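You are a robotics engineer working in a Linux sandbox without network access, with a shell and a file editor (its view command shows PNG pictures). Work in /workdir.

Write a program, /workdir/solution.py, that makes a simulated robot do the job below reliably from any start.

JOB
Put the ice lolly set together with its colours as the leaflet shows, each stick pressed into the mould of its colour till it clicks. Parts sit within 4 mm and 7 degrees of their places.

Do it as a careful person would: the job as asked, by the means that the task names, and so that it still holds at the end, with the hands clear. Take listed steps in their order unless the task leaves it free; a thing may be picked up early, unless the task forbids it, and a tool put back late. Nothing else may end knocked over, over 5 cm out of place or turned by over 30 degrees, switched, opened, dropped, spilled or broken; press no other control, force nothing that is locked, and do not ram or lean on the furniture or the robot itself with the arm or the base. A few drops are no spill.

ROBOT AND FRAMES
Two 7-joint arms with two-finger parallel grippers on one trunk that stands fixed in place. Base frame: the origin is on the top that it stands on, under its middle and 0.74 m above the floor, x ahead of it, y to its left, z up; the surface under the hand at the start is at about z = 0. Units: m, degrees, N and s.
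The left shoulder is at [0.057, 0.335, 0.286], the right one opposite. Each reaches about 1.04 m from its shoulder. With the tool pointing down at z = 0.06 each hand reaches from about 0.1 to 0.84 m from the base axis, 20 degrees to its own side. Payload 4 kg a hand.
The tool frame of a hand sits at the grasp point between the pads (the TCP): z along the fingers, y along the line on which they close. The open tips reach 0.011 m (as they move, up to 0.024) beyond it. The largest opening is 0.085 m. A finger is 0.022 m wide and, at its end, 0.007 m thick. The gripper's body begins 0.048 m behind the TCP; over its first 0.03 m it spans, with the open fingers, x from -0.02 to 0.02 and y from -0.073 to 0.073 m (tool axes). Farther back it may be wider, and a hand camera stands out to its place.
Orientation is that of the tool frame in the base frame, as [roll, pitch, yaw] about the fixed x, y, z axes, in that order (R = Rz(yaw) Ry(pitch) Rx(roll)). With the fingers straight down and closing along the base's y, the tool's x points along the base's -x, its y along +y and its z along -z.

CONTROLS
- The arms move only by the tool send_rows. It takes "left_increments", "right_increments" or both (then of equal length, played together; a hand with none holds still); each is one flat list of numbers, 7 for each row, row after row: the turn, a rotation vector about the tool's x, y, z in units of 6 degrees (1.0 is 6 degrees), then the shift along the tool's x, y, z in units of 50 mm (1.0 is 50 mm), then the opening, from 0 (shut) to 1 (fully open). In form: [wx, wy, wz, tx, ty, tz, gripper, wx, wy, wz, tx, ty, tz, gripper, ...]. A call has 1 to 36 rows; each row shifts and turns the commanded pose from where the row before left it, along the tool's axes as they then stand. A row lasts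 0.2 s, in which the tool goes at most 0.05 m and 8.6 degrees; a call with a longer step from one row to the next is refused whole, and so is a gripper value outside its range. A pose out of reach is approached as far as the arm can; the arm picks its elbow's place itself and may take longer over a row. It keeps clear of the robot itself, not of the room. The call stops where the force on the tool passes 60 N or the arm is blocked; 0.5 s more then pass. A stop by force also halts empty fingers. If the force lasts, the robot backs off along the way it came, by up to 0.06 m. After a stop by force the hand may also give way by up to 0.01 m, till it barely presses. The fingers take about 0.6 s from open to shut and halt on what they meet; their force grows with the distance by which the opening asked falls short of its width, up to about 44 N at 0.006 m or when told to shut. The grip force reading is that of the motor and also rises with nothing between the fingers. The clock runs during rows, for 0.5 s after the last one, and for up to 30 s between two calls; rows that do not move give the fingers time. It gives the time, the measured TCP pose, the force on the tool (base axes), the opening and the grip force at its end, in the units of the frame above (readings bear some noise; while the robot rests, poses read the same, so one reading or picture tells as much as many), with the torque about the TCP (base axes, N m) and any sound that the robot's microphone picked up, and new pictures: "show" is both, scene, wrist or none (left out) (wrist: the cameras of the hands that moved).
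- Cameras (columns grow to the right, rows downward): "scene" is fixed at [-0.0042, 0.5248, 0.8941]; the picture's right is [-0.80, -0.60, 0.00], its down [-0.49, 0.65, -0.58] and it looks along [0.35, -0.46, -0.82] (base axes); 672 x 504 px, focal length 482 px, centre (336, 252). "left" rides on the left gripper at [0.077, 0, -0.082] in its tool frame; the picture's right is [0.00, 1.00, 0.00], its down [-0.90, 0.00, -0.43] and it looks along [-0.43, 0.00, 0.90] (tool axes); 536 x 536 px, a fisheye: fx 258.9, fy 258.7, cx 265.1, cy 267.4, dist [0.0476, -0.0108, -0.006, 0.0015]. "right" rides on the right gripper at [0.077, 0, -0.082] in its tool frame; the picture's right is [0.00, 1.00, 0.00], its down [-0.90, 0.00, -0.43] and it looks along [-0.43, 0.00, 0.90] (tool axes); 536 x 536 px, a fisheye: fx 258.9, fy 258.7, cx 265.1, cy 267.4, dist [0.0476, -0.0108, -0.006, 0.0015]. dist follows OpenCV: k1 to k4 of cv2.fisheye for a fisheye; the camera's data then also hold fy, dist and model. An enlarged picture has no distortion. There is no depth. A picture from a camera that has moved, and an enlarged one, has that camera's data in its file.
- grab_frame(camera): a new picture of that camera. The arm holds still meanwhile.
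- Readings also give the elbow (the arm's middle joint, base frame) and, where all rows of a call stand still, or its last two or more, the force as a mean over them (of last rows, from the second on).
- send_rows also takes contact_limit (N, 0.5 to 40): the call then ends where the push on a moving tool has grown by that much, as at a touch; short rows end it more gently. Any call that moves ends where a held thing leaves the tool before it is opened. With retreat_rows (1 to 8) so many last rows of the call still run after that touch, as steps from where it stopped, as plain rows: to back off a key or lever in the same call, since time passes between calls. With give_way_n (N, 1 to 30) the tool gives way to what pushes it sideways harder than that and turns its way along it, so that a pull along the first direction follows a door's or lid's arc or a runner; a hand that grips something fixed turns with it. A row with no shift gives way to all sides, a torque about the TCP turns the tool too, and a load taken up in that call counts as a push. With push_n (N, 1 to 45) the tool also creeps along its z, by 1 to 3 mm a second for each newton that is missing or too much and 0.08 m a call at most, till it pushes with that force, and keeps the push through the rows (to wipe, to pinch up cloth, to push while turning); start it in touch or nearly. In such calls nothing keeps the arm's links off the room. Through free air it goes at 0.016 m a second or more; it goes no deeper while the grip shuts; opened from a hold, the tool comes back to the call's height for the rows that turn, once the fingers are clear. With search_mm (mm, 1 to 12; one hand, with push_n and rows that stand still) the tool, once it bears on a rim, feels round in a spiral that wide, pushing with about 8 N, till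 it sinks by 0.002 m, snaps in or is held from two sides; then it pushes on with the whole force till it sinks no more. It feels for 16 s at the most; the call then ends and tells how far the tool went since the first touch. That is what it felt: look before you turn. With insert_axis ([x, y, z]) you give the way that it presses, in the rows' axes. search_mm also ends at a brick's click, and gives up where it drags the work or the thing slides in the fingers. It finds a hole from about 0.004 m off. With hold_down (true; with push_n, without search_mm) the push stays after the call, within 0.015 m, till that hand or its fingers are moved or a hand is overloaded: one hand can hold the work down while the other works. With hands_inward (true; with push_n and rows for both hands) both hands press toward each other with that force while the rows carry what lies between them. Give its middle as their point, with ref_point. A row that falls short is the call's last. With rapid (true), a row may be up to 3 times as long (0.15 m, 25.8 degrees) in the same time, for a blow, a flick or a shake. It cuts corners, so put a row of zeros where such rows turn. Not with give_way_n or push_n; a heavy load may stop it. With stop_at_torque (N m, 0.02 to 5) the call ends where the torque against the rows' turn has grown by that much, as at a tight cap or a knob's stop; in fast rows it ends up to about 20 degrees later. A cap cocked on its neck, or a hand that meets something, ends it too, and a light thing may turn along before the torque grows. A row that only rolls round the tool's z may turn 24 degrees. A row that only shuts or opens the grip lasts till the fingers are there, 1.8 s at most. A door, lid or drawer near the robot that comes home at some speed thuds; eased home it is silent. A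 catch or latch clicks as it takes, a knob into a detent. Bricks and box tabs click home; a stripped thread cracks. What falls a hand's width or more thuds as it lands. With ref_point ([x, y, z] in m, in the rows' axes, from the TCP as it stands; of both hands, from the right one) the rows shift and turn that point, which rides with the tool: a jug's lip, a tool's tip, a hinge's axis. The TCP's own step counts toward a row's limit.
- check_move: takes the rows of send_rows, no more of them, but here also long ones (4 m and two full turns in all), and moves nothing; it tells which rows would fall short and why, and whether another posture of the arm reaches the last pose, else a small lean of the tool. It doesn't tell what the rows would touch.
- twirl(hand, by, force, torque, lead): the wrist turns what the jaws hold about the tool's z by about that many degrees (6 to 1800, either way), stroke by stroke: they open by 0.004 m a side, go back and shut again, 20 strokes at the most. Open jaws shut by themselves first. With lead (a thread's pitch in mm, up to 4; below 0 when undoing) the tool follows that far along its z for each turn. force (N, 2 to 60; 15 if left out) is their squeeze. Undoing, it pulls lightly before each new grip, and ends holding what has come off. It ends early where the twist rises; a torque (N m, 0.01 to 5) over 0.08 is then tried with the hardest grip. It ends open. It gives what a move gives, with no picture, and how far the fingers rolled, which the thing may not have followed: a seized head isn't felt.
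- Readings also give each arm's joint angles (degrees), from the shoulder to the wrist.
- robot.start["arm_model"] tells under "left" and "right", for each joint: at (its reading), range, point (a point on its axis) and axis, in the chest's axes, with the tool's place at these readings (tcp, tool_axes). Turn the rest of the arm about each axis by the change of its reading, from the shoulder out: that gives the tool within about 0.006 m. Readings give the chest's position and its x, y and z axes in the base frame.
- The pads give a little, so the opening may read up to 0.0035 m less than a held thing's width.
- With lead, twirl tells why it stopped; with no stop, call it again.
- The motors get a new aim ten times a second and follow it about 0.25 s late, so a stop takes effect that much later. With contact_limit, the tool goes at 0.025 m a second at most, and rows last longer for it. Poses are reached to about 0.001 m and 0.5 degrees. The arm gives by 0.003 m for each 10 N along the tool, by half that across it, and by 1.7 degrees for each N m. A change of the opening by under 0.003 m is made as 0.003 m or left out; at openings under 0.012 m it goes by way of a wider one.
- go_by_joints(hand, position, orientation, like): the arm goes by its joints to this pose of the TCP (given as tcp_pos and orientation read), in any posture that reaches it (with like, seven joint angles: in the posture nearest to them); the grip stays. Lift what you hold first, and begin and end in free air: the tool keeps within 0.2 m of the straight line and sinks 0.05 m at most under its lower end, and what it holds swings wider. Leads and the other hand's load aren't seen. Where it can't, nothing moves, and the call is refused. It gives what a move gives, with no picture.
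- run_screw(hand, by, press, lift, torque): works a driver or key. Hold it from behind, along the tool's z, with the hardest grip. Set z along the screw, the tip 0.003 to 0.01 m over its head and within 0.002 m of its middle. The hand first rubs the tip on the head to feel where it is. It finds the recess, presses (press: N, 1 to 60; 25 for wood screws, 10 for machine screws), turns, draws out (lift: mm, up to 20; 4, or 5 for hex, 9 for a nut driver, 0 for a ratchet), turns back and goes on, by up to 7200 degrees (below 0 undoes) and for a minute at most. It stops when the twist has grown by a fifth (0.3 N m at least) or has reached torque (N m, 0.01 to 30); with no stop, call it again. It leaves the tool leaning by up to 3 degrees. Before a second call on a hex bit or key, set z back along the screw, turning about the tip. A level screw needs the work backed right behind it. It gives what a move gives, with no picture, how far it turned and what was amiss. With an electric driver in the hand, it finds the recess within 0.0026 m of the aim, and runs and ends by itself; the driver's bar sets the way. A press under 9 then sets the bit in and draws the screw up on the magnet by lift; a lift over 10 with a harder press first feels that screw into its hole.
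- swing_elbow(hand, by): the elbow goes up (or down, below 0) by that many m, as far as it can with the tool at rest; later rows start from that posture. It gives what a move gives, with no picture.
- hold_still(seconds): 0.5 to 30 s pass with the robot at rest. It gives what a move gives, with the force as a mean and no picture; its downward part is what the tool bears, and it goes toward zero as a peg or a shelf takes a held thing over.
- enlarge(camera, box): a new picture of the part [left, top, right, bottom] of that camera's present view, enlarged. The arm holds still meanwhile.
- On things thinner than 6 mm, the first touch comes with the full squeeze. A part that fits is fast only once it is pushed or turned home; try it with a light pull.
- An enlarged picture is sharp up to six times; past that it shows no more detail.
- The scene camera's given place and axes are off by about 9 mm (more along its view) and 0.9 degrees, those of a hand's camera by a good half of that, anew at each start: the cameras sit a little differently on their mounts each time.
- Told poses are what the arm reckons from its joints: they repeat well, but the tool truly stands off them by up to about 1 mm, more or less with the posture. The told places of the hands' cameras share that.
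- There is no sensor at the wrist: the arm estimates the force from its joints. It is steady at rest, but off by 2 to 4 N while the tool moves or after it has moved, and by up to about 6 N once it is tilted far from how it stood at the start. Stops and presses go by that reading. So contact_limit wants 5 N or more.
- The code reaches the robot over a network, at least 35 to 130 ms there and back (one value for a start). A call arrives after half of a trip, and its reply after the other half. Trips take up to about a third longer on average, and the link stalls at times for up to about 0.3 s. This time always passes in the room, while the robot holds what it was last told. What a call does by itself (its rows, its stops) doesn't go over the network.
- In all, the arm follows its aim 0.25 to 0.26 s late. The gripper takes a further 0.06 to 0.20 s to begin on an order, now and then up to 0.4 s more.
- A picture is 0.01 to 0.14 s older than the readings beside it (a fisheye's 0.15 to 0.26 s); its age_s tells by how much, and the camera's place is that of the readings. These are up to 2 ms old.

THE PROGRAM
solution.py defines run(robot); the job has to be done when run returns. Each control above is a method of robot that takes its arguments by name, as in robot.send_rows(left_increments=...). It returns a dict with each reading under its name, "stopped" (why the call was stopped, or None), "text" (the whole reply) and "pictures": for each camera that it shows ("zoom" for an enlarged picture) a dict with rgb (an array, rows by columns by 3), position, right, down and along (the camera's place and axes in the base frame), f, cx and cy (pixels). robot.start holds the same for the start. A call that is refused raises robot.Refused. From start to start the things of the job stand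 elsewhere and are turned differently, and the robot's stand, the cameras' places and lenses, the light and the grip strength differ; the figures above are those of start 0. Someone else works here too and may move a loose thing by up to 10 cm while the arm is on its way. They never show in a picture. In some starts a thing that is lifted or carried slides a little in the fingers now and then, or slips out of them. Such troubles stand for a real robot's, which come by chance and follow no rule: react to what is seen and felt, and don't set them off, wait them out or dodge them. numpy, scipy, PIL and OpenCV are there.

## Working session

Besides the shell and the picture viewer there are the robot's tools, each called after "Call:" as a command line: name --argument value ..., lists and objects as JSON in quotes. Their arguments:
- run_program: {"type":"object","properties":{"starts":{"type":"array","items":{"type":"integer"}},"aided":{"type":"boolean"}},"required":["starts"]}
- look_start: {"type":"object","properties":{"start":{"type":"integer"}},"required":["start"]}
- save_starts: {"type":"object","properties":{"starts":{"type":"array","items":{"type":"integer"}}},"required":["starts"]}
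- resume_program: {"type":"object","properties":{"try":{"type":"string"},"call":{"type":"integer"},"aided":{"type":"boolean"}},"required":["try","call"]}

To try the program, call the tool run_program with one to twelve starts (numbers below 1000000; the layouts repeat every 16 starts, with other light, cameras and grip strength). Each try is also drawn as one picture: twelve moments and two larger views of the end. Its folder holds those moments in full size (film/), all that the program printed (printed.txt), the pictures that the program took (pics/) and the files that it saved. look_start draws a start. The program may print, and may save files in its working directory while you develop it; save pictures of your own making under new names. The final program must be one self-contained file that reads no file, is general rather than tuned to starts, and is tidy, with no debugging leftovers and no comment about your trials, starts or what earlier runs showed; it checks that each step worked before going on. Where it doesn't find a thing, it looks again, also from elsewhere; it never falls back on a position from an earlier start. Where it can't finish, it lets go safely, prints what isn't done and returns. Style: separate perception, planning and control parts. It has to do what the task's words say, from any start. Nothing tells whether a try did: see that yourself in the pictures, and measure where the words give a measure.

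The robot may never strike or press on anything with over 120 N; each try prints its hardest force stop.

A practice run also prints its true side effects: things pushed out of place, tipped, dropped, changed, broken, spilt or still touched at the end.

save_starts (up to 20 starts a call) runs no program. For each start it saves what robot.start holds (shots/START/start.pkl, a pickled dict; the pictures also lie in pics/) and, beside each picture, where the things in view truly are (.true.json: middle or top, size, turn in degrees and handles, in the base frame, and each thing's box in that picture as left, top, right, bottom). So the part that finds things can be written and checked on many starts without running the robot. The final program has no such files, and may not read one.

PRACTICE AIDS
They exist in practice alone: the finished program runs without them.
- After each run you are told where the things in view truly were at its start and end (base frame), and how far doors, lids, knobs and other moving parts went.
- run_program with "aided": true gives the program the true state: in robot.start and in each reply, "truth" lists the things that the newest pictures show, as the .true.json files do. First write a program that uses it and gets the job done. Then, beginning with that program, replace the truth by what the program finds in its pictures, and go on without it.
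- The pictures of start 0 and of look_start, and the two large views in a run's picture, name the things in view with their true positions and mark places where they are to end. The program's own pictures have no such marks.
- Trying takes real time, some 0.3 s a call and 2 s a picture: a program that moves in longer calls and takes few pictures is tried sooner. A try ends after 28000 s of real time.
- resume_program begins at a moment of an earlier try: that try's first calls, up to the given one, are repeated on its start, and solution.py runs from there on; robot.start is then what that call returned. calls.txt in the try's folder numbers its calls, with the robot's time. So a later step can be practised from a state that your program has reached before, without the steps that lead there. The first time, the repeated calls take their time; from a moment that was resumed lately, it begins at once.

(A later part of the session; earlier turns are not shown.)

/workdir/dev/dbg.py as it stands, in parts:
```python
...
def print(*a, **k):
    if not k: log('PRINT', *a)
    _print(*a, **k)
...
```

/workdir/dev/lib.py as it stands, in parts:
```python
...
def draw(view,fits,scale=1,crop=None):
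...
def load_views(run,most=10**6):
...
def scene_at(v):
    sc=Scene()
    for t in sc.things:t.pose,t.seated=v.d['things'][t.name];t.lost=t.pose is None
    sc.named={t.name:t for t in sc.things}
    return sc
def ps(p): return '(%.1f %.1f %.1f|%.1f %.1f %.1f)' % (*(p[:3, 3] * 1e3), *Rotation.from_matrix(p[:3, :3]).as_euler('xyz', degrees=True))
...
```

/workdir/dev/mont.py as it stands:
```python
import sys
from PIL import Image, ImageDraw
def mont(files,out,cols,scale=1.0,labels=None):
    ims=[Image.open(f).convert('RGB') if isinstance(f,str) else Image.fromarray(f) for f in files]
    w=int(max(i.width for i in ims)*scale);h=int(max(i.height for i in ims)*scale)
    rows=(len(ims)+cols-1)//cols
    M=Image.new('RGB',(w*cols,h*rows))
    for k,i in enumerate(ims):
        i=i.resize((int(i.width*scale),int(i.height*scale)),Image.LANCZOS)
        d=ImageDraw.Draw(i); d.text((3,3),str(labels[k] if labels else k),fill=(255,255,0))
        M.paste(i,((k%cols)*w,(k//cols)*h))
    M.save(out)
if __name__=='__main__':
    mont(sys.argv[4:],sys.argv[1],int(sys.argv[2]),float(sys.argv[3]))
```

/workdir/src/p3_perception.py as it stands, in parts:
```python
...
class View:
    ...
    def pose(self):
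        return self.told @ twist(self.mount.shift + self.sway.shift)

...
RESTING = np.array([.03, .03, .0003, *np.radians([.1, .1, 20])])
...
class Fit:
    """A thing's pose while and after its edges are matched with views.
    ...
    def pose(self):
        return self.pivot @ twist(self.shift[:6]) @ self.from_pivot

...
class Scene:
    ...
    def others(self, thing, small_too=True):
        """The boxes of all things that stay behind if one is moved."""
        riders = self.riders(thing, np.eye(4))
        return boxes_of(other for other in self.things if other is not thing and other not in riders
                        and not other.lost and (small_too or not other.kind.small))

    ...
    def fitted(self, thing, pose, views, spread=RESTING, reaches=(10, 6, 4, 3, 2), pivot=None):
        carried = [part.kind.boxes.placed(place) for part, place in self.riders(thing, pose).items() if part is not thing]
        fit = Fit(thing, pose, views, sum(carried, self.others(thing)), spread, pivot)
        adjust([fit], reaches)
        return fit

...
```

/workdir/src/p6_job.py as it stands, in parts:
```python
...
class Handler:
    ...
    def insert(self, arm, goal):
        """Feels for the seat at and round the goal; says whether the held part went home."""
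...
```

View /workdir/runs/024_start34/film.png

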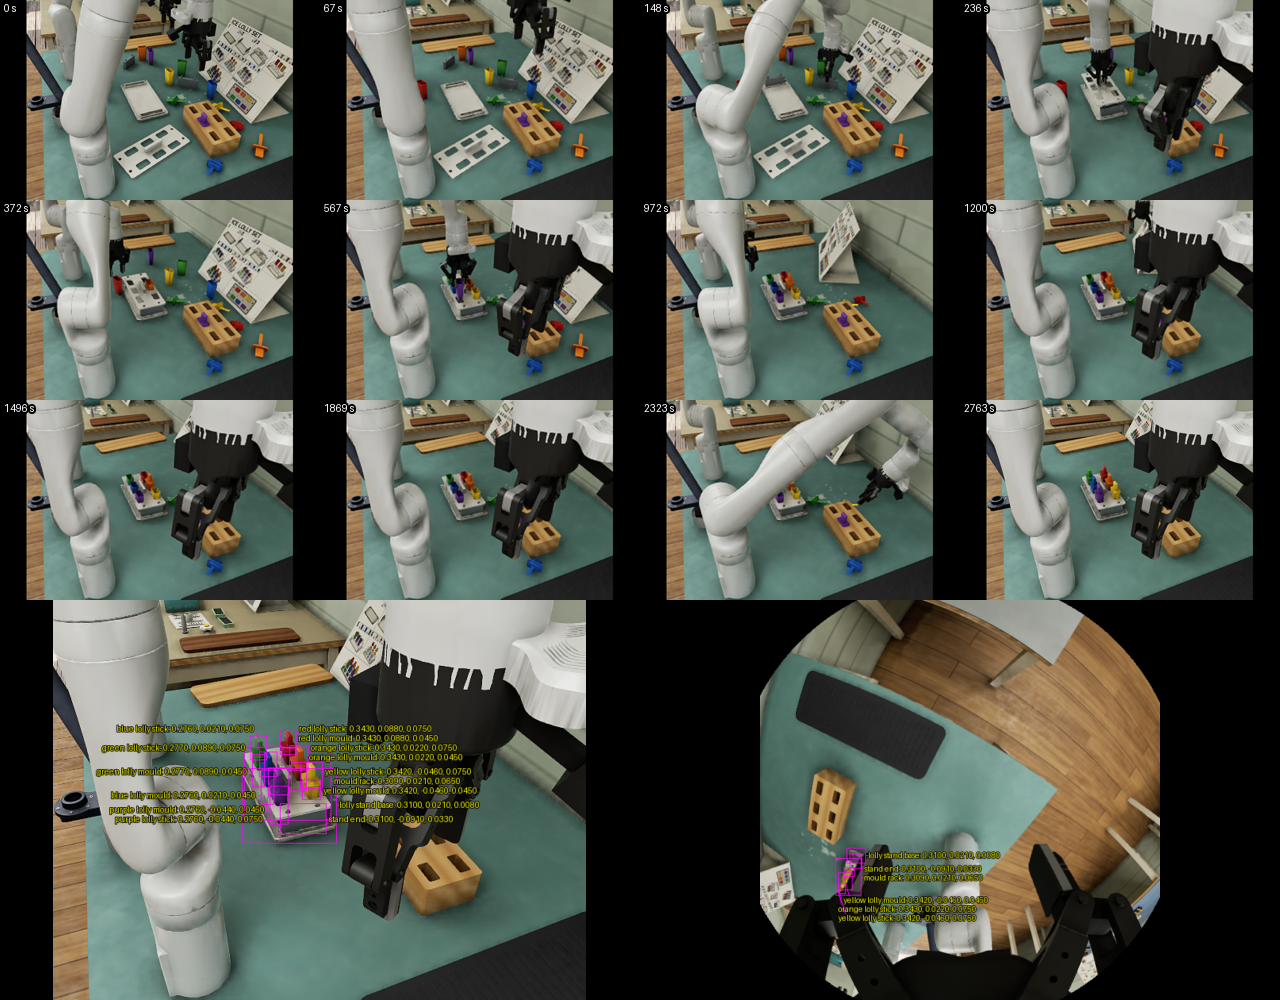

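```bash
cd /workdir && ls runs/024_start34 | head -20; ls runs/024_start34/film; awk '$1>=560 && $1<=1030' runs/024_start34/log.txt | grep -v "seated \|refit rack" | cut -c1-200
```

```text
calls.txt
film
film.png
log.txt
pics
printed.txt
solution.py
v011.jpg
v012.jpg
v014.jpg
v016.jpg
v017.jpg
v018.jpg
v019.jpg
v020.jpg
v021.jpg
v022.jpg
v024.jpg
v026.jpg
v027.jpg
00_0s.png
01_67s.png
02_148s.png
03_236s.png
04_372s.png
05_567s.png
06_972s.png
07_1200s.png
08_1496s.png
09_1869s.png
10_2323s.png
11_2763s.png
  563    held purple mould v105 q0.66 f0.74 n287 (278.7 -44.1 70.1|-0.0 -0.3 89.9) shift [ 0.2  0.  -0.2 -0.  -0.2 -0.3 -0.4] 0.8s
  565   insert (277.9 -44.0 65.0|-0.0 -0.3 89.9) goal (278.1 -44.6 5.0|0.0 0.0 89.5)
  571    #407 send l {'contact_limit': 6.0} [276.6 -44.5  89.7] F [ 0.5 -0.1  3.2] w25.5 row 11 : 
  571   inserted True [ 0.3  0.4 -0.1]
  574 PLAN #411 orange stick ('3.8', 'right p2 lean1 pen0', 'left p0 lean52 pen0', 'left p0 lean0 pen0') 0.7s
  586    refit orange stick v109 q0.80 f0.75 n201 (586.3 -391.8 14.9|106.1 0.0 -41.5) shift [ 0.4  0.  -0.6  0.1 -0.  -0.2 -0.4] 
  589    refit orange stick v111 q0.85 f0.79 n369 (586.3 -391.9 14.7|106.1 0.0 -41.6) shift [-0.1 -0.1 -0.8  0.1 -0.  -0.1 -0.5] 
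  592    #422 send r {'contact_limit': 6.0} [ 609.6 -365.9   41.2] F [-0.9  0.1  0.5] w33.7 
  596 PLAN #424 orange stick ('3.8', None, 'left p0 lean53 pen0', 'left p0 lean0 pen0') 0.2s
  597 STRESS drop orange stick (586.0 -393.0 155.1|106.1 0.0 -41.7)
  598    #426 send r {} [ 609.2 -366.8  180.8] F [-0.5  0.2  1.8] w24.9  heard: thud
  600 PRINT Looking everything over: the orange stick slipped out of the right hand.
  600  look_at [310.  21.   5.]
  611 LOCATE orange stick
  611  look_at [ 580. -400.    0.]
  618    best orange stick v116 q0.79 f0.90 n94 (702.7 -285.1 15.5|106.0 0.0 -109.8) shift [ 1.4  0.3 -0.   0.   0.   0.3 -0.2] 5.6s
  618   TRUTH orange lolly stick ([0.712, -0.29, 0.02], -108.0, 104) mine (702.7 -285.1 15.5|106.0 0.0 -109.8)
  618 PLAN #439 orange stick ('8.4', 'right p7 lean15 pen8', 'left p0 lean37 pen0', 'left p0 lean0 pen0') 0.5s
  633    refit orange stick v118 q0.89 f0.96 n196 (702.8 -284.1 16.3|103.7 5.2 -107.7) shift [-0.1  0.8  1.3  5.7  0.5  2.2 -0.4] 
  636    refit orange stick v120 q0.91 f0.95 n353 (702.6 -284.5 16.6|103.8 6.3 -107.5) shift [-0.2 -0.4  0.   1.  -0.4  0.2 -0.7] 
  640    #450 send r {'contact_limit': 6.0} [ 693.2 -316.5   30.4] F [-0.7  1.1 -0.5] w30.8 
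  644 PLAN #452 orange stick ('3.7', None, 'left p0 lean52 pen0', 'left p0 lean0 pen0') 0.2s
  655    held orange stick v122 q0.76 f0.85 n98 (514.6 118.7 112.5|37.7 -10.1 -167.9) shift [ -1.4  -2.1   7.  -12.9  -6.8   1.4  -0.1] 0.6s
  655    held orange stick v124 q0.86 f0.97 n140 (512.7 114.8 111.9|36.9 -8.7 -167.4) shift [ 2.1 -3.9 -2.5 -1.1 -0.4 -1.2 -0.2] 0.5s
  655 PRINT Trying again: the orange stick has shifted in the right hand.
  655 PLAN #460 orange stick None 0.2s
  655 PLAN #460 orange stick ('5.7', None, 'left p3 lean52 pen1', 'left p3 lean29 pen1') 7.6s
  702    held orange stick v126 q0.70 f0.74 n76 (492.0 243.4 93.3|174.0 -19.5 -13.2) shift [-3.1  2.1  2.4 -2.   0.4 -3.  -0.1] 0.5s
  702    held orange stick v128 q0.73 f0.86 n178 (494.6 237.3 92.8|175.9 -17.2 -13.1) shift [ 2.4  3.7 -0.9  2.3  6.6  1.9  0.2] 0.6s
  706    held orange stick v130 q0.75 f0.90 n401 (494.9 239.4 94.4|175.9 -17.3 -13.8) shift [ 0.5 -1.8  1.6 -0.2  0.7 -0.  -0.1] 1.2s
  712    #477 send l {'contact_limit': 6.0} [481.7 258.2 150.3] F [ 1.7 -1.5  0.6] w34.1 
  716    held orange stick v132 q0.77 f0.89 n207 (495.8 238.5 94.5|176.2 -17.4 -13.7) shift [-0.7  0.9 -9.2 -0.1  0.4 -0.1 -0. ] 0.7s
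  716 PLAN #482 orange stick ('2.4', None, None, 'left p3 lean29 pen0') 8.0s
  764 STRESS drop orange stick (539.9 159.6 135.8|-106.0 -0.1 -179.9)
  766    #488 send l {} [540.8 213.6 163.4] F [ 1.8 -1.4  0.5] w24.9  heard: thud
  768 PRINT Looking everything over: the orange stick slipped out of the left hand.
  768  look_at [310.1  22.5   5. ]
  781 LOCATE orange stick
  781  look_at [540. 140.   0.]
  786    best orange stick v137 q0.81 f0.80 n177 (523.6 244.9 15.5|106.0 0.0 -1.9) shift [-0.7  1.1  0.  -0.   0.  -0.6 -0.2] 1.8s
  786   TRUTH orange lolly stick ([0.523, 0.254, 0.018], 178.0, 106) mine (523.6 244.9 15.5|106.0 0.0 -1.9)
  786 PLAN #501 orange stick ('4.0', 'left p2 lean1 pen0', 'right p0 lean52 pen0', 'right p0 lean0 pen0') 0.6s
  795    refit orange stick v139 q0.77 f0.70 n186 (523.5 242.8 15.0|106.1 0.0 -2.2) shift [-0.2 -2.1 -0.5  0.1  0.  -0.3 -0.4] 
  799    refit orange stick v141 q0.82 f0.76 n352 (523.4 242.9 14.7|106.1 0.0 -2.1) shift [-0.   0.1 -0.9  0.1  0.   0.  -0.3] 
  804    #515 send l {'contact_limit': 6.0} [523.8 276.7  40. ] F [ 0.8 -0.8  1.8] w33.7 
  807 PLAN #517 orange stick ('3.7', None, 'right p0 lean52 pen0', 'right p0 lean0 pen0') 0.2s
  817    held orange stick v143 q0.72 f0.88 n67 (502.3 111.7 125.8|52.2 -0.3 1.7) shift [-0.1  0.6  1.4 -4.4 -0.2 -1.  -0. ] 0.6s
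  817    held orange stick v145 q0.86 f0.99 n145 (498.3 115.8 123.8|51.8 -0.6 -0.5) shift [ 4.4 -2.4 -1.8  1.5  6.6  1.6  0. ] 
  823    held orange stick v147 q0.90 f0.95 n319 (498.3 115.6 123.7|52.2 -0.6 -0.8) shift [-0.2  0.2  0.   0.2  0.3  0.2 -0. ] 1.0s
  827    #532 send r {'contact_limit': 6.0} [497.4  90.8 143.4] F [-0.8 -0.9  0.3] w33.7 
  830    held orange stick v149 q0.81 f0.93 n105 (498.0 115.0 123.5|52.1 0.1 -0.1) shift [ 0.2  0.5 -0.4 -0.1 -1.   0.1 -0.1] 
  830 PLAN #537 orange stick ('1.0', None, None, 'right p0 lean1 pen0') 0.1s
  840    held orange stick v151 q0.83 f0.95 n107 (344.5 22.0 204.9|-0.1 -0.4 89.7) shift [ 0.2 -0.4  0.5  3.   0.5 -0.1 -0. ] 0.6s
  844    held orange stick v153 q0.83 f0.98 n107 (342.9 21.8 155.6|0.1 0.5 89.4) shift [ 0.4 -0.1 -0.2  0.1 -0.3  0.3  0.2] 0.5s
  848   insert (342.5 22.0 149.7|-0.1 0.1 89.8) goal (342.4 21.5 85.0|0.0 0.0 89.7)
  853    #552 send r {'contact_limit': 6.0} [342.5  20.3 115.5] F [-1.7 -1.7  1.3] w12.1 row 7 :  heard: snap
  853   inserted True [ 0.3 -0.  -1.1]
  856 PLAN #556 red stick ('7.0', 'right p5 lean16 pen4', 'left p0 lean45 pen0', 'left p0 lean0 pen0') 0.6s
  860    DOUBT red stick v156 q0.02 f0.12 n119 (577.3 -270.3 15.4|106.0 -0.0 130.7) shift [-1.5  1.1  0.  -0.   0.   0.9  0.1] 
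  860    DOUBT yellow stick v156 q0.00 f0.06 n118 (579.3 -154.0 15.3|106.0 -0.0 -167.7) shift [ 1.5 -0.6 -0.   0.   0.  -1.4  0. ] 
  860   ABSENT v156 ['red stick', 'yellow stick']
  860 PRINT Trying again: the red stick is not where it was.
  860 LOCATE red stick
  860  look_at [ 580. -260.    0.]
  864    DOUBT yellow stick v158 q0.01 f0.09 n76 (582.0 -156.2 15.3|106.0 0.0 -160.9) shift [ 2.9 -3.3  0.  -0.  -0.   5.4 -0. ] 
  864   ABSENT v158 ['yellow stick']
  866    DOUBT yellow stick v159 q0.02 f0.13 n94 (577.8 -150.5 15.3|106.0 0.0 -173.9) shift [ 1.2  3.  -0.   0.  -0.  -7.6 -0. ] 
  866   ABSENT v159 ['yellow stick']
  866    best red stick v159 q0.75 f0.79 n193 (552.2 -277.0 15.2|106.0 -0.0 -153.3) shift [-4.5 -2.9 -0.3  0.   0.   5.1 -0.3] 2.5s
  866   TRUTH red lolly stick ([0.556, -0.286, 0.018], -153.0, 106) mine (552.2 -277.0 15.2|106.0 -0.0 -153.3)
  866 LOCATE yellow stick
  866    best yellow stick v159 q0.76 f0.84 n128 (535.3 -122.2 15.1|106.0 0.0 -136.6) shift [ 0.1  0.3 -0.4  0.   0.   1.7 -0.4] 2.8s
  866   TRUTH yellow lolly stick ([0.543, -0.131, 0.018], -136.0, 106) mine (535.3 -122.2 15.1|106.0 0.0 -136.6)
  866 PLAN #565 red stick ('6.2', 'right p3 lean14 pen2', 'left p0 lean75 pen0', 'left p0 lean0 pen0') 0.6s
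  878    refit red stick v161 q0.77 f0.82 n131 (550.9 -275.7 15.3|106.0 -0.0 -153.0) shift [-1.3  1.3 -0.3 -0.  -0.   0.3 -0.3] 
  881    refit red stick v163 q0.80 f0.80 n208 (551.0 -275.9 15.2|106.0 0.0 -152.9) shift [ 0.  -0.1 -0.4  0.   0.   0.1 -0.2] 
  885    #576 send r {'contact_limit': 6.0} [ 573.5 -319.7   43.1] F [-0.2  0.  -1.2] w21.6 
  889 PLAN #578 red stick ('3.8', None, 'left p0 lean75 pen0', 'left p0 lean0 pen0') 0.2s
  890 STRESS drop red stick (552.8 -117.4 118.6|95.7 5.7 -159.9)
  896 PRINT Looking everything over: the red stick slipped out of the right hand.
  896  look_at [309.7  21.    5. ]
  917 LOCATE red stick
  917  look_at [500. 140.   0.]
  923    best red stick v168 q0.25 f0.44 n76 (630.9 109.8 60.2|140.0 -0.0 71.1) shift [ 2.7  2.5  0.1  0.   0.  -1.4  0.2] 1.9s
  923  look_at [638.2 107.3  51. ]
  934    best red stick v170 q0.27 f0.31 n165 (596.9 -91.9 30.8|180.0 70.0 -86.9) shift [ 4.8 -5.5 -0.  -0.   0.  -7.6 -0. ] 3.4s
  934  look_at [596.3 -80.7  26.7]
  942    best red stick v172 q0.41 f0.52 n335 (610.3 -113.9 15.2|106.0 0.0 177.8) shift [ 3.2  0.9 -0.4  0.  -0.   0.5 -0.2] 4.6s
  942  look_at [ 610.7 -102.3   11.9]
  951    best red stick v174 q0.39 f0.49 n524 (610.2 -113.9 15.2|106.0 0.0 177.8) shift [-0.9  4.9 -0.4  0.  -0.   0.4 -0.2] 6.0s
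  951  look_at [460. 320.   0.]
  962    best red stick v176 q0.39 f0.49 n524 (610.2 -113.9 15.2|106.0 0.0 177.8) shift [-0.9  4.9 -0.4  0.  -0.   0.4 -0.2] 6.4s
  962  look_at [220. 140.   0.]
  973    best red stick v178 q0.39 f0.49 n524 (610.2 -113.9 15.2|106.0 0.0 177.8) shift [-0.9  4.9 -0.4  0.  -0.   0.4 -0.2] 8.9s
  973   TRUTH red lolly stick ([0.61, -0.123, 0.018], -2.0, 106) mine (610.2 -113.9 15.2|106.0 0.0 177.8)
  973 PLAN #613 red stick ('5.2', 'right p2 lean1 pen1', 'left p0 lean38 pen0', 'left p0 lean0 pen0') 0.7s
  990    refit red stick v180 q0.83 f0.79 n243 (610.7 -112.9 15.2|106.0 0.0 177.8) shift [ 0.6  1.  -0.3  0.  -0.  -0.  -0.2] 
  994    refit red stick v182 q0.84 f0.77 n513 (610.9 -113.1 15.2|106.0 0.0 177.8) shift [ 0.1 -0.2 -0.4  0.  -0.   0.  -0.2] 
  998    #626 send r {'contact_limit': 6.0} [ 609.3 -147.8   40. ] F [0.1 0.3 1.3] w22.0 
 1002 PLAN #628 red stick ('3.8', None, 'left p0 lean67 pen0', 'left p0 lean0 pen0') 0.3s
 1010    held red stick v184 q0.87 f0.91 n241 (500.6 125.9 122.7|67.3 -0.5 -179.8) shift [-1.4  0.2  2.   0.7  0.2  0.2 -0.2] 0.9s
 1010    held red stick v186 q0.82 f0.98 n138 (500.3 123.2 124.0|66.8 0.7 -179.8) shift [-1.6 -0.3 -2.3 -0.9  0.5 -0.7 -0. ] 0.6s
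 1017    held red stick v188 q0.87 f0.96 n305 (500.4 123.7 124.2|66.6 0.7 -179.6) shift [ 0.4  0.2  0.2  0.1  0.1 -0.2 -0.3] 1.3s
 1021    #643 send l {'contact_limit': 6.0} [499.8 152.6 137.5] F [1.8 0.3 0.4] w33.7 
 1024    held red stick v190 q0.81 f0.95 n102 (499.7 123.6 124.1|66.9 0.3 179.8) shift [-0.3 -0.2  0.2 -0.2 -0.7 -0.1 -0.1] 0.7s
 1024 PLAN #648 red stick ('1.0', None, None, 'left p0 lean1 pen0') 0.2s
```

```bash
cd /workdir && cat dev/show.py; cat dev/dbg.py
```

```text
# show.py RUN what nums... : refit the held part (or a named thing) in these zoom views and draw with matched edges
import sys;sys.path.insert(0,'/workdir/dev')
from lib import *
V=load_views(sys.argv[1]);ims=[]
for n in map(int,sys.argv[3:]):
    v=V[n];sc=scene_at(v);t=sc.named[v.d['load'] if sys.argv[2]=='held' else sys.argv[2]];W=[v]
    if v.grain>1.2: V[n-1].enlarged_for=t;W=[V[n-1],v]
    f=sc.held_fit(t,v.tool,W,PINCHED) if sys.argv[2]=='held' else sc.refit(t,W)
    print(n,ps(t.pose),ps(f.pose),'q%.2f f%.2f'%(f.quality,f.firmness),f.shift*U7)
    im=cv2.resize(np.clip(v.image,0,255).astype(np.uint8),None,fx=1.5,fy=1.5,interpolation=cv2.INTER_CUBIC)
    p,w,c=outline(v,t.kind,f.pose,3*v.grain);ok=v.framing(v.pixels(p),6)&~v.hidden(p,f.others)&(angle_between(p-v.pose[:3,3],v.pose[:3,2])<60);m=f.match(v,2)[0]
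    for q,x in zip(v.pixels(p[ok]),m): cv2.circle(im,tuple(int(z) for z in ((q+.5)*1.5-.5)*16),22,(255,0,255) if abs(x)<1.2 else (0,255,255),-1,cv2.LINE_AA,4)
    ims.append(im)
cv2.imwrite('/tmp/m.png',np.hstack(ims)[...,::-1])


# ---- development harness ----
import pickle, re, time, traceback
_LOG = open('log.txt', 'w'); _T0 = time.time(); _N = [0]; _STATE = {}
np.set_printoptions(precision=1, suppress=True, linewidth=200)
def log(*a):
    print('%5.0f' % _STATE.get('t', 0), *a, file=_LOG, flush=True)
def _ps(p):
    return '(%.1f %.1f %.1f|%.1f %.1f %.1f)' % (*(p[:3, 3] * 1e3), *Rotation.from_matrix(p[:3, :3]).as_euler('xyz', degrees=True))
def _draw(view, fits):
    im = np.clip(view.image, 0, 255).astype(np.uint8)
    im = cv2.resize(im, None, fx=2, fy=2, interpolation=cv2.INTER_CUBIC)
    for f in fits:
        p, w, _ = outline(view, f.thing.kind, f.pose, 5)
        if len(p):
            for q, h in zip(view.pixels(p), view.hidden(p, f.others)):
                if view.framing(q): cv2.circle(im, tuple(int(z) for z in ((q + .5) * 2 - .5) * 16), 16, (0, 255, 255) if h else (255, 0, 255), -1, cv2.LINE_AA, 4)
    return im
class _Robot:
    def __init__(s, r): s.r, s.start, s.Refused, s.n = r, r.start, r.Refused, 0
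    def __getattr__(s, name):
        def call(**k):
            try: rep = getattr(s.r, name)(**k)
            except s.r.Refused as e:
                log('  REFUSED', name, str(e)[:200]); raise
            s.n += 1; _STATE['t'] = rep.get('time_s', _STATE.get('t', 0))
            h = k.get('hand') or k.get('camera') or ('left' if 'left_increments' in k else 'right')
            opts = {a: b for a, b in k.items() if a in ('contact_limit', 'push_n', 'search_mm')}
            heard = [l for l in rep['text'].split('\n') if 'heard' in l]
            if name not in ('grab_frame', 'enlarge') and (opts and opts.get('contact_limit') != BUMP or heard or rep.get('stopped') or _STATE.get('all')):
                log('   #%d' % s.n, name[:4], h[0], opts, np.array(rep[h + '_tcp_pos']) * 1e3, 'F', np.array(rep[h + '_contact_force']), 'w%.1f' % (rep[h + '_gripper_width'] * 1e3), re.sub(r'stopped in |\(.* hand\)|;.*|the force on the tool changed by as much as was asked', '', rep.get('stopped') or '')[:90], *heard)
            _STATE['n'] = s.n
            return rep
        return call
def _wrap(cls, name, before=None, after=None):
    old = getattr(cls, name)
    def new(self, *a, **k):
        t = time.process_time()
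        if before: before(self, *a, **k)
        r = old(self, *a, **k)
        if after: after(self, r, time.process_time() - t, *a, **k)
        return r
    setattr(cls, name, new)
def _view(self, v, dt, arm, picture=None):
    if isinstance(v, list):
        if len(v) < 2: return
        v = v[1]
    _N[0] += 1; v.no = _N[0]; v.fits = []; _STATE['views'].append(v)
    for w in _STATE['views'][:-3]:
        _flush(w)
    _STATE['views'] = _STATE['views'][-3:]
    pickle.dump(dict(told=v.told, focus=v.focus, centre=v.centre, distortion=v.distortion, mount=v.mount.shift, gains=v.gains, hand=arm.hand, tool=arm.pose, width=arm.width,
                     blockers=(v.blockers.poses, v.blockers.halves), image=cv2.imencode('.png', np.clip(v.image + .5, 0, 255).astype(np.uint8))[1], load=arm.load and arm.load.name,
                     things={t.name: (t.pose, t.seated) for t in _STATE['scene'].things}, joints={h: a.joints for h, a in self.arms.items()}), _STATE['vf']); _STATE['vf'].flush()
def _flush(v):
    if v.fits: cv2.imwrite('v%03d.jpg' % v.no, _draw(v, v.fits)[..., ::-1], [1, 80])
def _fit(tag):
    def after(self, f, dt, *a, **k):
        if f is None: return log('  ', tag, a[0].name, 'none %.1fs' % dt)
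        for v in f.views[-2:]: v.fits.append(f)
        d = difference(f.pose, f.pivot @ f.from_pivot)
        log('  ', tag, f.thing.name, 'v%d' % f.views[-1].no, 'q%.2f f%.2f n%d' % (f.quality, f.firmness, len(f.misses)), _ps(f.pose), 'shift', f.shift * [1e3, 1e3, 1e3, 57.3, 57.3, 57.3, 1], '%.1fs' % dt if dt > .5 else '')
    return after
_STATE['views'] = []; _STATE['vf'] = open('views.pkl', 'wb')
_wrap(Body, 'view', after=_view); _wrap(Body, 'close_views', after=_view)
_wrap(Scene, 'refit', after=_fit('refit')); _wrap(Scene, 'held_fit', after=_fit('held')); _wrap(Scene, 'best_fit', after=_fit('best'))
_old_fitted = Scene.fitted
def _fitted(self, thing, pose, views, spread=RESTING, *a):
    f = _old_fitted(self, thing, pose, views, spread, *a)
    if not a and spread[0] in (SEATED[0], LOOSE[0] / 3): _fit('seated')(self, f, 0)
    if a and a[0] == (8, 5, 3, 2) and len(f.misses) > 40 and f.shown > .5 and f.quality < .4: _fit('DOUBT')(self, f, 0)
    return f
Scene.fitted = _fitted
def _pinch(th, g):
    return min(range(len(th.kind.pinches)), key=lambda i: abs(th.kind.pinches[i].width - g.width) + length(g.pose[:3, 3] - th.kind.pinches[i].point) / 10)
def _vs(th, v):
    return v and '%s p%d lean%.0f pen%.0f' % (v.hand, _pinch(th, v.grip), angle_between((v.pose @ v.grip.pose)[:3, 2], -UP), v.grip.penalty)
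_wrap(Planner, 'transfer', after=lambda s, p, dt, th, *a: th in s.things and log('PLAN #%d' % _STATE['n'], th.name, p and ('%.1f' % p.cost, _vs(th, p.picking), p.handover and _vs(th, p.handover.taking), _vs(th, p.placing)), '%.1fs' % dt))
_wrap(Scout, 'look_at', before=lambda s, p, *a, **k: log(' look_at', p * 1e3))
_wrap(Scout, 'locate', before=lambda s, t, *a, **k: log('LOCATE', t.name))
_wrap(Handler, 'insert', before=lambda s, arm, goal: log('  insert', _ps(arm.load.pose), 'goal', _ps(goal)), after=lambda s, r, dt, arm, goal: log('  inserted', r, (arm.load.pose[:3, 3] - goal[:3, 3]) * 1e3))
_wrap(Scene, 'calibrate', after=lambda s, r, dt, views: log('  calibrated', [m.shift * [1e3, 1e3, 1e3, 57.3, 57.3, 57.3] for m in {v.mount for v in views}]))
_wrap(Planner, 'drag', after=lambda s, d, dt, th, *a: log('DRAG', th.name, d and (d.hand, d.way * 1e3)))
_wrap(Scout, 'notice_absent', after=lambda s, r, dt, v: r and log('  ABSENT v%d' % v.no, [t.name for t in r]))
_print = print
def print(*a, **k):
    if not k: log('PRINT', *a)
    _print(*a, **k)
_run = run
_wrap(Scene, '__init__', after=lambda s, *a: _STATE.update(scene=s))
def run(robot):
    try:
        _run(_Robot(robot))
    except Exception:
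        log(traceback.format_exc()); _print(traceback.format_exc()[-600:])
    for v in _STATE['views']: _flush(v)
    log('END real %.0f cpu %.0f' % (time.time() - _T0, time.process_time()))
```

```bash
cd /workdir && cat dev/lib.py && cat > /tmp/lv.py <<'E'
import sys;sys.path.insert(0,'/workdir/dev')
from lib import *
V=load_views(sys.argv[1])
for n in range(int(sys.argv[2]),int(sys.argv[3])):
    v=V[n]
    if v.grain>1.2: continue
    sc=scene_at(v);t=sc.leaflet
    f=sc.fitted(t,t.pose,[v],RESTING,(8,5,3,2))
    print(n,v.d['hand'],np.round(v.pose[:3,3]*1e3),'q%.2f n%d shown %.2f'%(f.quality,len(f.misses),f.shown),ps(f.pose))
E
python /tmp/lv.py 024_start34 100 200
```

```text
import glob,pickle,json,sys,time
sys.path.insert(0,'/workdir/dev')
from mont import mont
for f in sorted(glob.glob('/workdir/src/p*.py')): exec(compile(open(f).read(),f,'exec'))
def tool(r,h):
    T=moved(*r[h+'_tcp_pos']);T[:3,:3]=Rotation.from_euler('xyz',r[h+'_orientation'],degrees=True).as_matrix();return T
PAL=np.array([[60,110,105],[0,200,200],[0,0,0],[128,128,128],[200,170,170],[255,255,255],[190,150,100],[255,0,0],[255,130,0],[255,255,0],[0,220,0],[0,60,255],[170,0,220]],np.uint8)
def draw(view,fits,scale=1,crop=None):
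    im=cv2.resize(np.clip(view.image,0,255).astype(np.uint8),None,fx=scale,fy=scale,interpolation=cv2.INTER_CUBIC)
    for f in fits:
        p,w,_=outline(view,f.thing.kind,f.pose,3)
        if not len(p): continue
        hid=view.hidden(p,f.others)
        for q,h in zip(view.pixels(p),hid):
            if view.framing(q): cv2.circle(im,tuple(int(z) for z in ((q+.5)*scale-.5)*16),10+2*scale,(0,255,255) if h else (255,0,255),-1,cv2.LINE_AA,4)
    return im
KINDS={'base':BASE,'end':END,'rack':RACK,'mould':MOULD,'stick':STICK}
CENTRE={'base':.0075,'end':.028,'rack':.0135,'mould':.04,'stick':-.010}
def true_pose(t):
    k=t['name'].split()[-1]
    return moved(*t['centre'])@turned('z',t['yaw'])@turned('x',t['tilt'])@moved(z=-CENTRE[k])
def truths(s):
    out={}
    for c in ('scene','left','right'):
        for t in json.load(open(f'/workdir/shots/{s%16}/pics/000_{c}.true.json'))['things']: out[(t['name'],tuple(t['centre']))]=t
    return list(out.values())
def survey(s):
    S=pickle.load(open(glob.glob(f'/workdir/runs/0[01][09]_start{s}/survey.pkl')[0],'rb'))
    start=pickle.load(open(f'/workdir/shots/{s}/start.pkl','rb'))
    R=dict(start);arms={h:Arm(None,h,R) for h in ('left','right')};P=Planner(start,arms,[]);V=[]
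    for d in S:
        R.update(d['R']);h=d['hand']
        v=View(d['pic'],arms[h].mount,STAND+gripper(arms[h].width).placed(arms[h].pose)+P.arm_boxes(OTHER[h]));v.tag=d['tag'];v.hand=h;v.pic=d['pic'];V.append(v)
    return V,arms,P
def true_things(s):
    out=[]
    for t in truths(s):
        w=t['name'].split();k=KINDS[w[-1]];th=Thing(k,{'base':'white','rack':'white','end':'grey'}.get(w[-1],w[0]));th.pose=true_pose(t);th.truth=t;out.append(th)
    return out
def err(a,b,kind):
    c=moved(z=CENTRE[kind.name])
    return min((difference(a@c,b@r@c) for r in (np.eye(4),HALF_TURN)),key=lambda d:d[1])

def load_views(run,most=10**6):
    out=[None];f=open(f'/workdir/runs/{run}/views.pkl','rb');mounts={}
    while len(out)<=most:
        try:d=pickle.load(f)
        except EOFError:break
        v=View.__new__(View);v.told,v.focus,v.centre,v.distortion=d['told'],d['focus'],d['centre'],d['distortion']
        v.mount=mounts.setdefault(d['hand'],Slack(.006,.6));v.mount.shift=d['mount'];v.sway=Slack(.001,.15);v.blockers=Boxes(*d['blockers'])
        v.image=cv2.imdecode(d['image'],1).astype(np.float32);v.gains=d.get('gains',None)
        if v.gains is None:v.gains=balance(v.image)
        v.labels=labelled(v.image*v.gains);v.grain=math.sqrt(max(v.focus[0]/FISHEYE_FOCUS,1.0));v.d=d;v.enlarged_for=None;v.no=len(out);v.hand=d['hand'];v.tool=d['tool'];out.append(v)
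    return out
def scene_at(v):
    sc=Scene()
    for t in sc.things:t.pose,t.seated=v.d['things'][t.name];t.lost=t.pose is None
    sc.named={t.name:t for t in sc.things}
    return sc
def ps(p): return '(%.1f %.1f %.1f|%.1f %.1f %.1f)' % (*(p[:3, 3] * 1e3), *Rotation.from_matrix(p[:3, :3]).as_euler('xyz', degrees=True))
U=np.array([1e3,1e3,1e3,57.3,57.3,57.3]);U7=np.append(U,1)
np.set_printoptions(precision=1,suppress=True,linewidth=200)
def recal(V,n0=13):
    sc=scene_at(V[n0]);S=V[1:13]
    for k in range(2):
        fits=[Fit(t,levelled(t.pose),S,sc.others(t)) for t in sc.landmarks[-3:]]
        adjust(fits,(6,4,3,2,2),[*{v.mount for v in S},*(v.sway for v in S)])
        for f in fits:f.thing.pose=f.pose
def planner_at(v,lay):
    start=pickle.load(open(f'/workdir/shots/{lay%16}/start.pkl','rb'));S=scene_at(v);R=dict(start);arms={h:Arm(None,h,R) for h in SIDE};P=Planner(start,arms,S.things)
    def put(h,pose,j): R[h+'_tcp_pos']=pose[:3,3];R[h+'_orientation']=Rotation.from_matrix(pose[:3,:3]).as_euler('xyz',degrees=True);R[h+'_joint angles']=j
    ld=v.d['load'] and S.named[v.d['load']]
    if ld: keep,ld.pose=ld.pose,None
    P.choose_parking(60);P.put=put
    for h,j in v.d['joints'].items(): put(h,v.tool if h==v.hand else P.linkages[h].forward(j[None])[2][0],j)
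    R[v.hand+'_gripper_width']=v.d['width']
    if ld: arms[v.hand].hold(ld,keep)
    return S,P
100 left [440. 234. 201.] q0.00 n5 shown 0.00 (652.2 -63.3 1.3|0.1 0.1 -89.5)
102 left [ 277. -125.  291.] q0.74 n77 shown 0.16 (650.2 -62.0 1.3|0.1 0.1 -89.9)
104 left [ 272. -125.  236.] q0.00 n53 shown 0.08 (653.9 -59.9 1.3|0.1 0.1 -90.1)
106 left [ 268. -124.  241.] q0.00 n57 shown 0.09 (652.9 -59.9 1.3|0.1 0.1 -90.2)
108 right [ 657. -309.  185.] q0.00 n89 shown 0.07 (648.1 -61.2 1.3|0.1 0.1 -90.5)
110 right [ 659. -309.  150.] q0.00 n73 shown 0.06 (648.4 -60.6 1.3|0.1 0.1 -90.6)
112 right [309.  21. 271.] q0.79 n93 shown 0.30 (648.6 -60.3 1.5|0.1 0.1 -90.7)
113 right [197.   2. 271.] q0.73 n64 shown 0.11 (650.2 -61.7 1.3|0.1 0.1 -89.4)
114 right [290. 133. 271.] q0.78 n71 shown 0.17 (649.0 -60.4 1.4|0.1 0.1 -90.5)
115 right [ 579. -399.  232.] q0.00 n0 shown 0.00 (649.8 -63.1 1.3|0.1 0.1 -90.3)
116 right [ 670. -330.  230.] q0.00 n92 shown 0.10 (647.2 -60.5 1.3|0.1 0.1 -90.4)
117 right [ 657. -419.  151.] q0.00 n61 shown 0.04 (649.7 -63.5 1.3|0.1 0.1 -91.5)
119 right [ 667. -422.  107.] q0.00 n38 shown 0.01 (647.4 -66.4 1.3|0.1 0.1 -90.9)
121 right [410.  39. 172.] q0.00 n3 shown 0.00 (651.1 -67.5 1.3|0.1 0.1 -90.7)
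123 left [592. 273. 211.] q0.27 n146 shown 0.89 (649.1 -75.9 1.3|0.1 0.1 -91.8)
125 right [594. 150. 135.] q0.00 n0 shown 0.00 (649.8 -63.1 1.3|0.1 0.1 -90.3)
127 left [514. 425. 190.] q0.35 n139 shown 0.80 (662.8 -81.4 1.3|0.1 0.1 -91.3)
129 left [514. 393. 164.] q0.35 n136 shown 0.78 (648.8 -58.5 1.3|0.1 0.1 -89.4)
131 left [515. 368. 144.] q0.42 n147 shown 0.96 (648.7 -60.4 1.4|0.1 0.1 -89.6)
133 left [308.  23. 279.] q0.13 n57 shown 0.19 (664.0 -57.9 1.3|0.1 0.1 -91.4)
134 left [297. -94. 279.] q0.26 n72 shown 0.11 (655.9 -58.7 1.3|0.1 0.1 -91.1)
135 left [427.   7. 280.] q0.00 n0 shown 0.00 (649.8 -63.1 1.3|0.1 0.1 -90.3)
136 left [545. 137. 239.] q0.00 n56 shown 0.06 (652.8 -70.0 1.3|0.1 0.1 -89.5)
137 left [648. 182. 239.] q0.30 n124 shown 0.21 (650.4 -63.9 1.3|0.1 0.1 -91.0)
138 left [533. 356. 193.] q0.00 n0 shown 0.00 (649.8 -63.1 1.3|0.1 0.1 -90.3)
140 left [532. 354. 158.] q0.00 n0 shown 0.00 (649.8 -63.1 1.3|0.1 0.1 -90.3)
142 left [505. 267. 101.] q0.27 n123 shown 0.84 (645.9 -64.8 1.3|0.1 0.1 -92.2)
144 right [577. -26. 235.] q0.00 n80 shown 0.09 (629.7 -51.7 1.3|0.1 0.1 -97.7)
146 right [573.   5. 213.] q0.00 n61 shown 0.06 (643.5 -58.9 1.3|0.1 0.1 -93.4)
148 right [573.  32. 189.] q0.00 n44 shown 0.02 (658.2 -63.5 1.3|0.1 0.1 -88.1)
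150 right [344.  98. 311.] q0.14 n88 shown 0.49 (653.2 -68.1 1.3|0.1 0.1 -89.9)
152 right [343.  98. 261.] q0.17 n73 shown 0.32 (664.0 -60.4 1.3|0.1 0.1 -88.5)
154 right [341.  96. 260.] q0.16 n74 shown 0.32 (664.0 -62.1 1.3|0.1 0.1 -87.8)
156 right [ 666. -197.  144.] q0.00 n116 shown 0.10 (649.8 -63.0 1.3|0.1 0.1 -90.3)
158 right [ 579. -259.  231.] q0.00 n75 shown 0.08 (649.8 -63.1 1.3|0.1 0.1 -90.3)
159 right [ 648. -168.  231.] q0.01 n154 shown 0.34 (645.9 -63.3 1.3|0.1 0.1 -89.6)
160 right [ 624. -419.  164.] q0.01 n69 shown 0.24 (649.0 -56.2 1.3|0.1 0.1 -88.1)
162 right [ 621. -409.  130.] q0.04 n72 shown 0.18 (655.2 -63.8 1.3|0.1 0.1 -93.2)
164 right [355.  87. 272.] q0.00 n0 shown 0.01 (649.8 -63.1 1.3|0.1 0.1 -90.3)
165 right [376. -24. 271.] q0.00 n5 shown 0.02 (646.2 -62.6 1.3|0.1 0.1 -91.6)
166 right [243.  68. 271.] q0.13 n79 shown 0.16 (643.7 -61.2 1.3|0.1 0.1 -94.0)
167 right [499. 140. 231.] q0.20 n95 shown 0.21 (658.0 -68.2 1.3|0.1 0.1 -88.0)
168 right [387. 136. 231.] q0.15 n85 shown 0.17 (644.7 -67.3 1.3|0.1 0.1 -95.5)
169 right [638. 109. 231.] q0.29 n184 shown 0.49 (652.3 -63.2 1.3|0.1 0.1 -89.3)
170 right [528. 126. 232.] q0.31 n146 shown 0.37 (652.6 -65.3 1.3|0.1 0.1 -89.0)
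171 right [596. -79. 232.] q0.01 n137 shown 0.31 (649.6 -63.2 1.3|0.1 0.1 -89.8)
172 right [634.  27. 230.] q0.21 n174 shown 0.43 (652.5 -63.7 1.3|0.1 0.1 -89.1)
173 right [ 610. -101.  232.] q0.01 n148 shown 0.32 (645.4 -62.2 1.3|0.1 0.1 -92.3)
174 right [654.   4. 231.] q0.34 n182 shown 0.48 (651.0 -55.9 1.3|0.1 0.1 -90.3)
175 right [419. 256. 233.] q0.00 n12 shown 0.00 (665.0 -68.4 1.3|0.1 0.1 -89.9)
176 right [530. 283. 231.] q0.00 n41 shown 0.04 (638.0 -59.6 1.3|0.1 0.1 -93.9)
177 right [219. 141. 232.] q0.00 n0 shown 0.00 (649.8 -63.1 1.3|0.1 0.1 -90.3)
178 right [322. 191. 230.] q0.00 n0 shown 0.00 (649.8 -63.1 1.3|0.1 0.1 -90.3)
179 right [611. -69. 182.] q0.01 n82 shown 0.21 (647.6 -62.0 1.3|0.1 0.1 -93.0)
181 right [612. -69. 147.] q0.00 n82 shown 0.17 (650.9 -63.1 1.3|0.1 0.1 -90.0)
183 right [499. 100. 228.] q0.00 n64 shown 0.09 (642.5 -63.1 1.3|0.1 0.1 -90.3)
185 left [582. 295. 199.] q0.23 n142 shown 0.81 (652.9 -65.0 1.4|0.1 0.1 -89.1)
187 left [580. 259. 186.] q0.20 n145 shown 0.74 (645.6 -65.9 1.2|0.1 0.1 -91.7)
189 left [580. 228. 173.] q0.16 n133 shown 0.71 (654.0 -80.0 1.4|0.1 0.1 -88.4)
191 left [361. -45. 280.] q0.00 n2 shown 0.02 (650.0 -62.9 1.3|0.1 0.1 -90.8)
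192 left [378.  72. 279.] q0.00 n31 shown 0.06 (649.8 -63.1 1.3|0.1 0.1 -90.3)
193 left [245. -28. 279.] q0.03 n54 shown 0.18 (655.8 -56.2 1.3|0.1 0.1 -87.8)
194 left [499. 137. 239.] q0.00 n67 shown 0.08 (644.4 -61.9 1.3|0.1 0.1 -89.3)
195 left [540.  32. 239.] q0.07 n125 shown 0.22 (645.9 -65.3 1.3|0.1 0.1 -90.5)
196 right [523.  12. 182.] q0.00 n65 shown 0.03 (645.5 -57.1 1.3|0.1 0.1 -91.0)
198 right [520.  12. 147.] q0.00 n36 shown 0.02 (645.6 -62.2 1.3|0.1 0.1 -92.3)
```

```bash
cd /workdir && cat > /tmp/lv2.py <<'E'
import sys;sys.path.insert(0,'/workdir/dev')
from lib import *
V=load_views(sys.argv[1],max(map(int,sys.argv[2:])));ims=[]
for n in map(int,sys.argv[2:]):
    v=V[n];sc=scene_at(v);t=sc.leaflet
    f=Fit(t,t.pose,[v],sc.others(t))
    im=draw(v,[f],1);cv2.putText(im,str(n),(5,25),0,.8,(255,255,0),2);ims.append(cv2.resize(im,(400,400),interpolation=cv2.INTER_AREA))
while len(ims)%4: ims.append(np.zeros_like(ims[0]))
cv2.imwrite('/tmp/m.png',np.vstack([np.hstack(ims[i:i+4]) for i in range(0,len(ims),4)])[...,::-1])
E
python /tmp/lv2.py 024_start34 112 116 123 127 131 133 137 142 150 169 185 189
```

```text
(no output)
```

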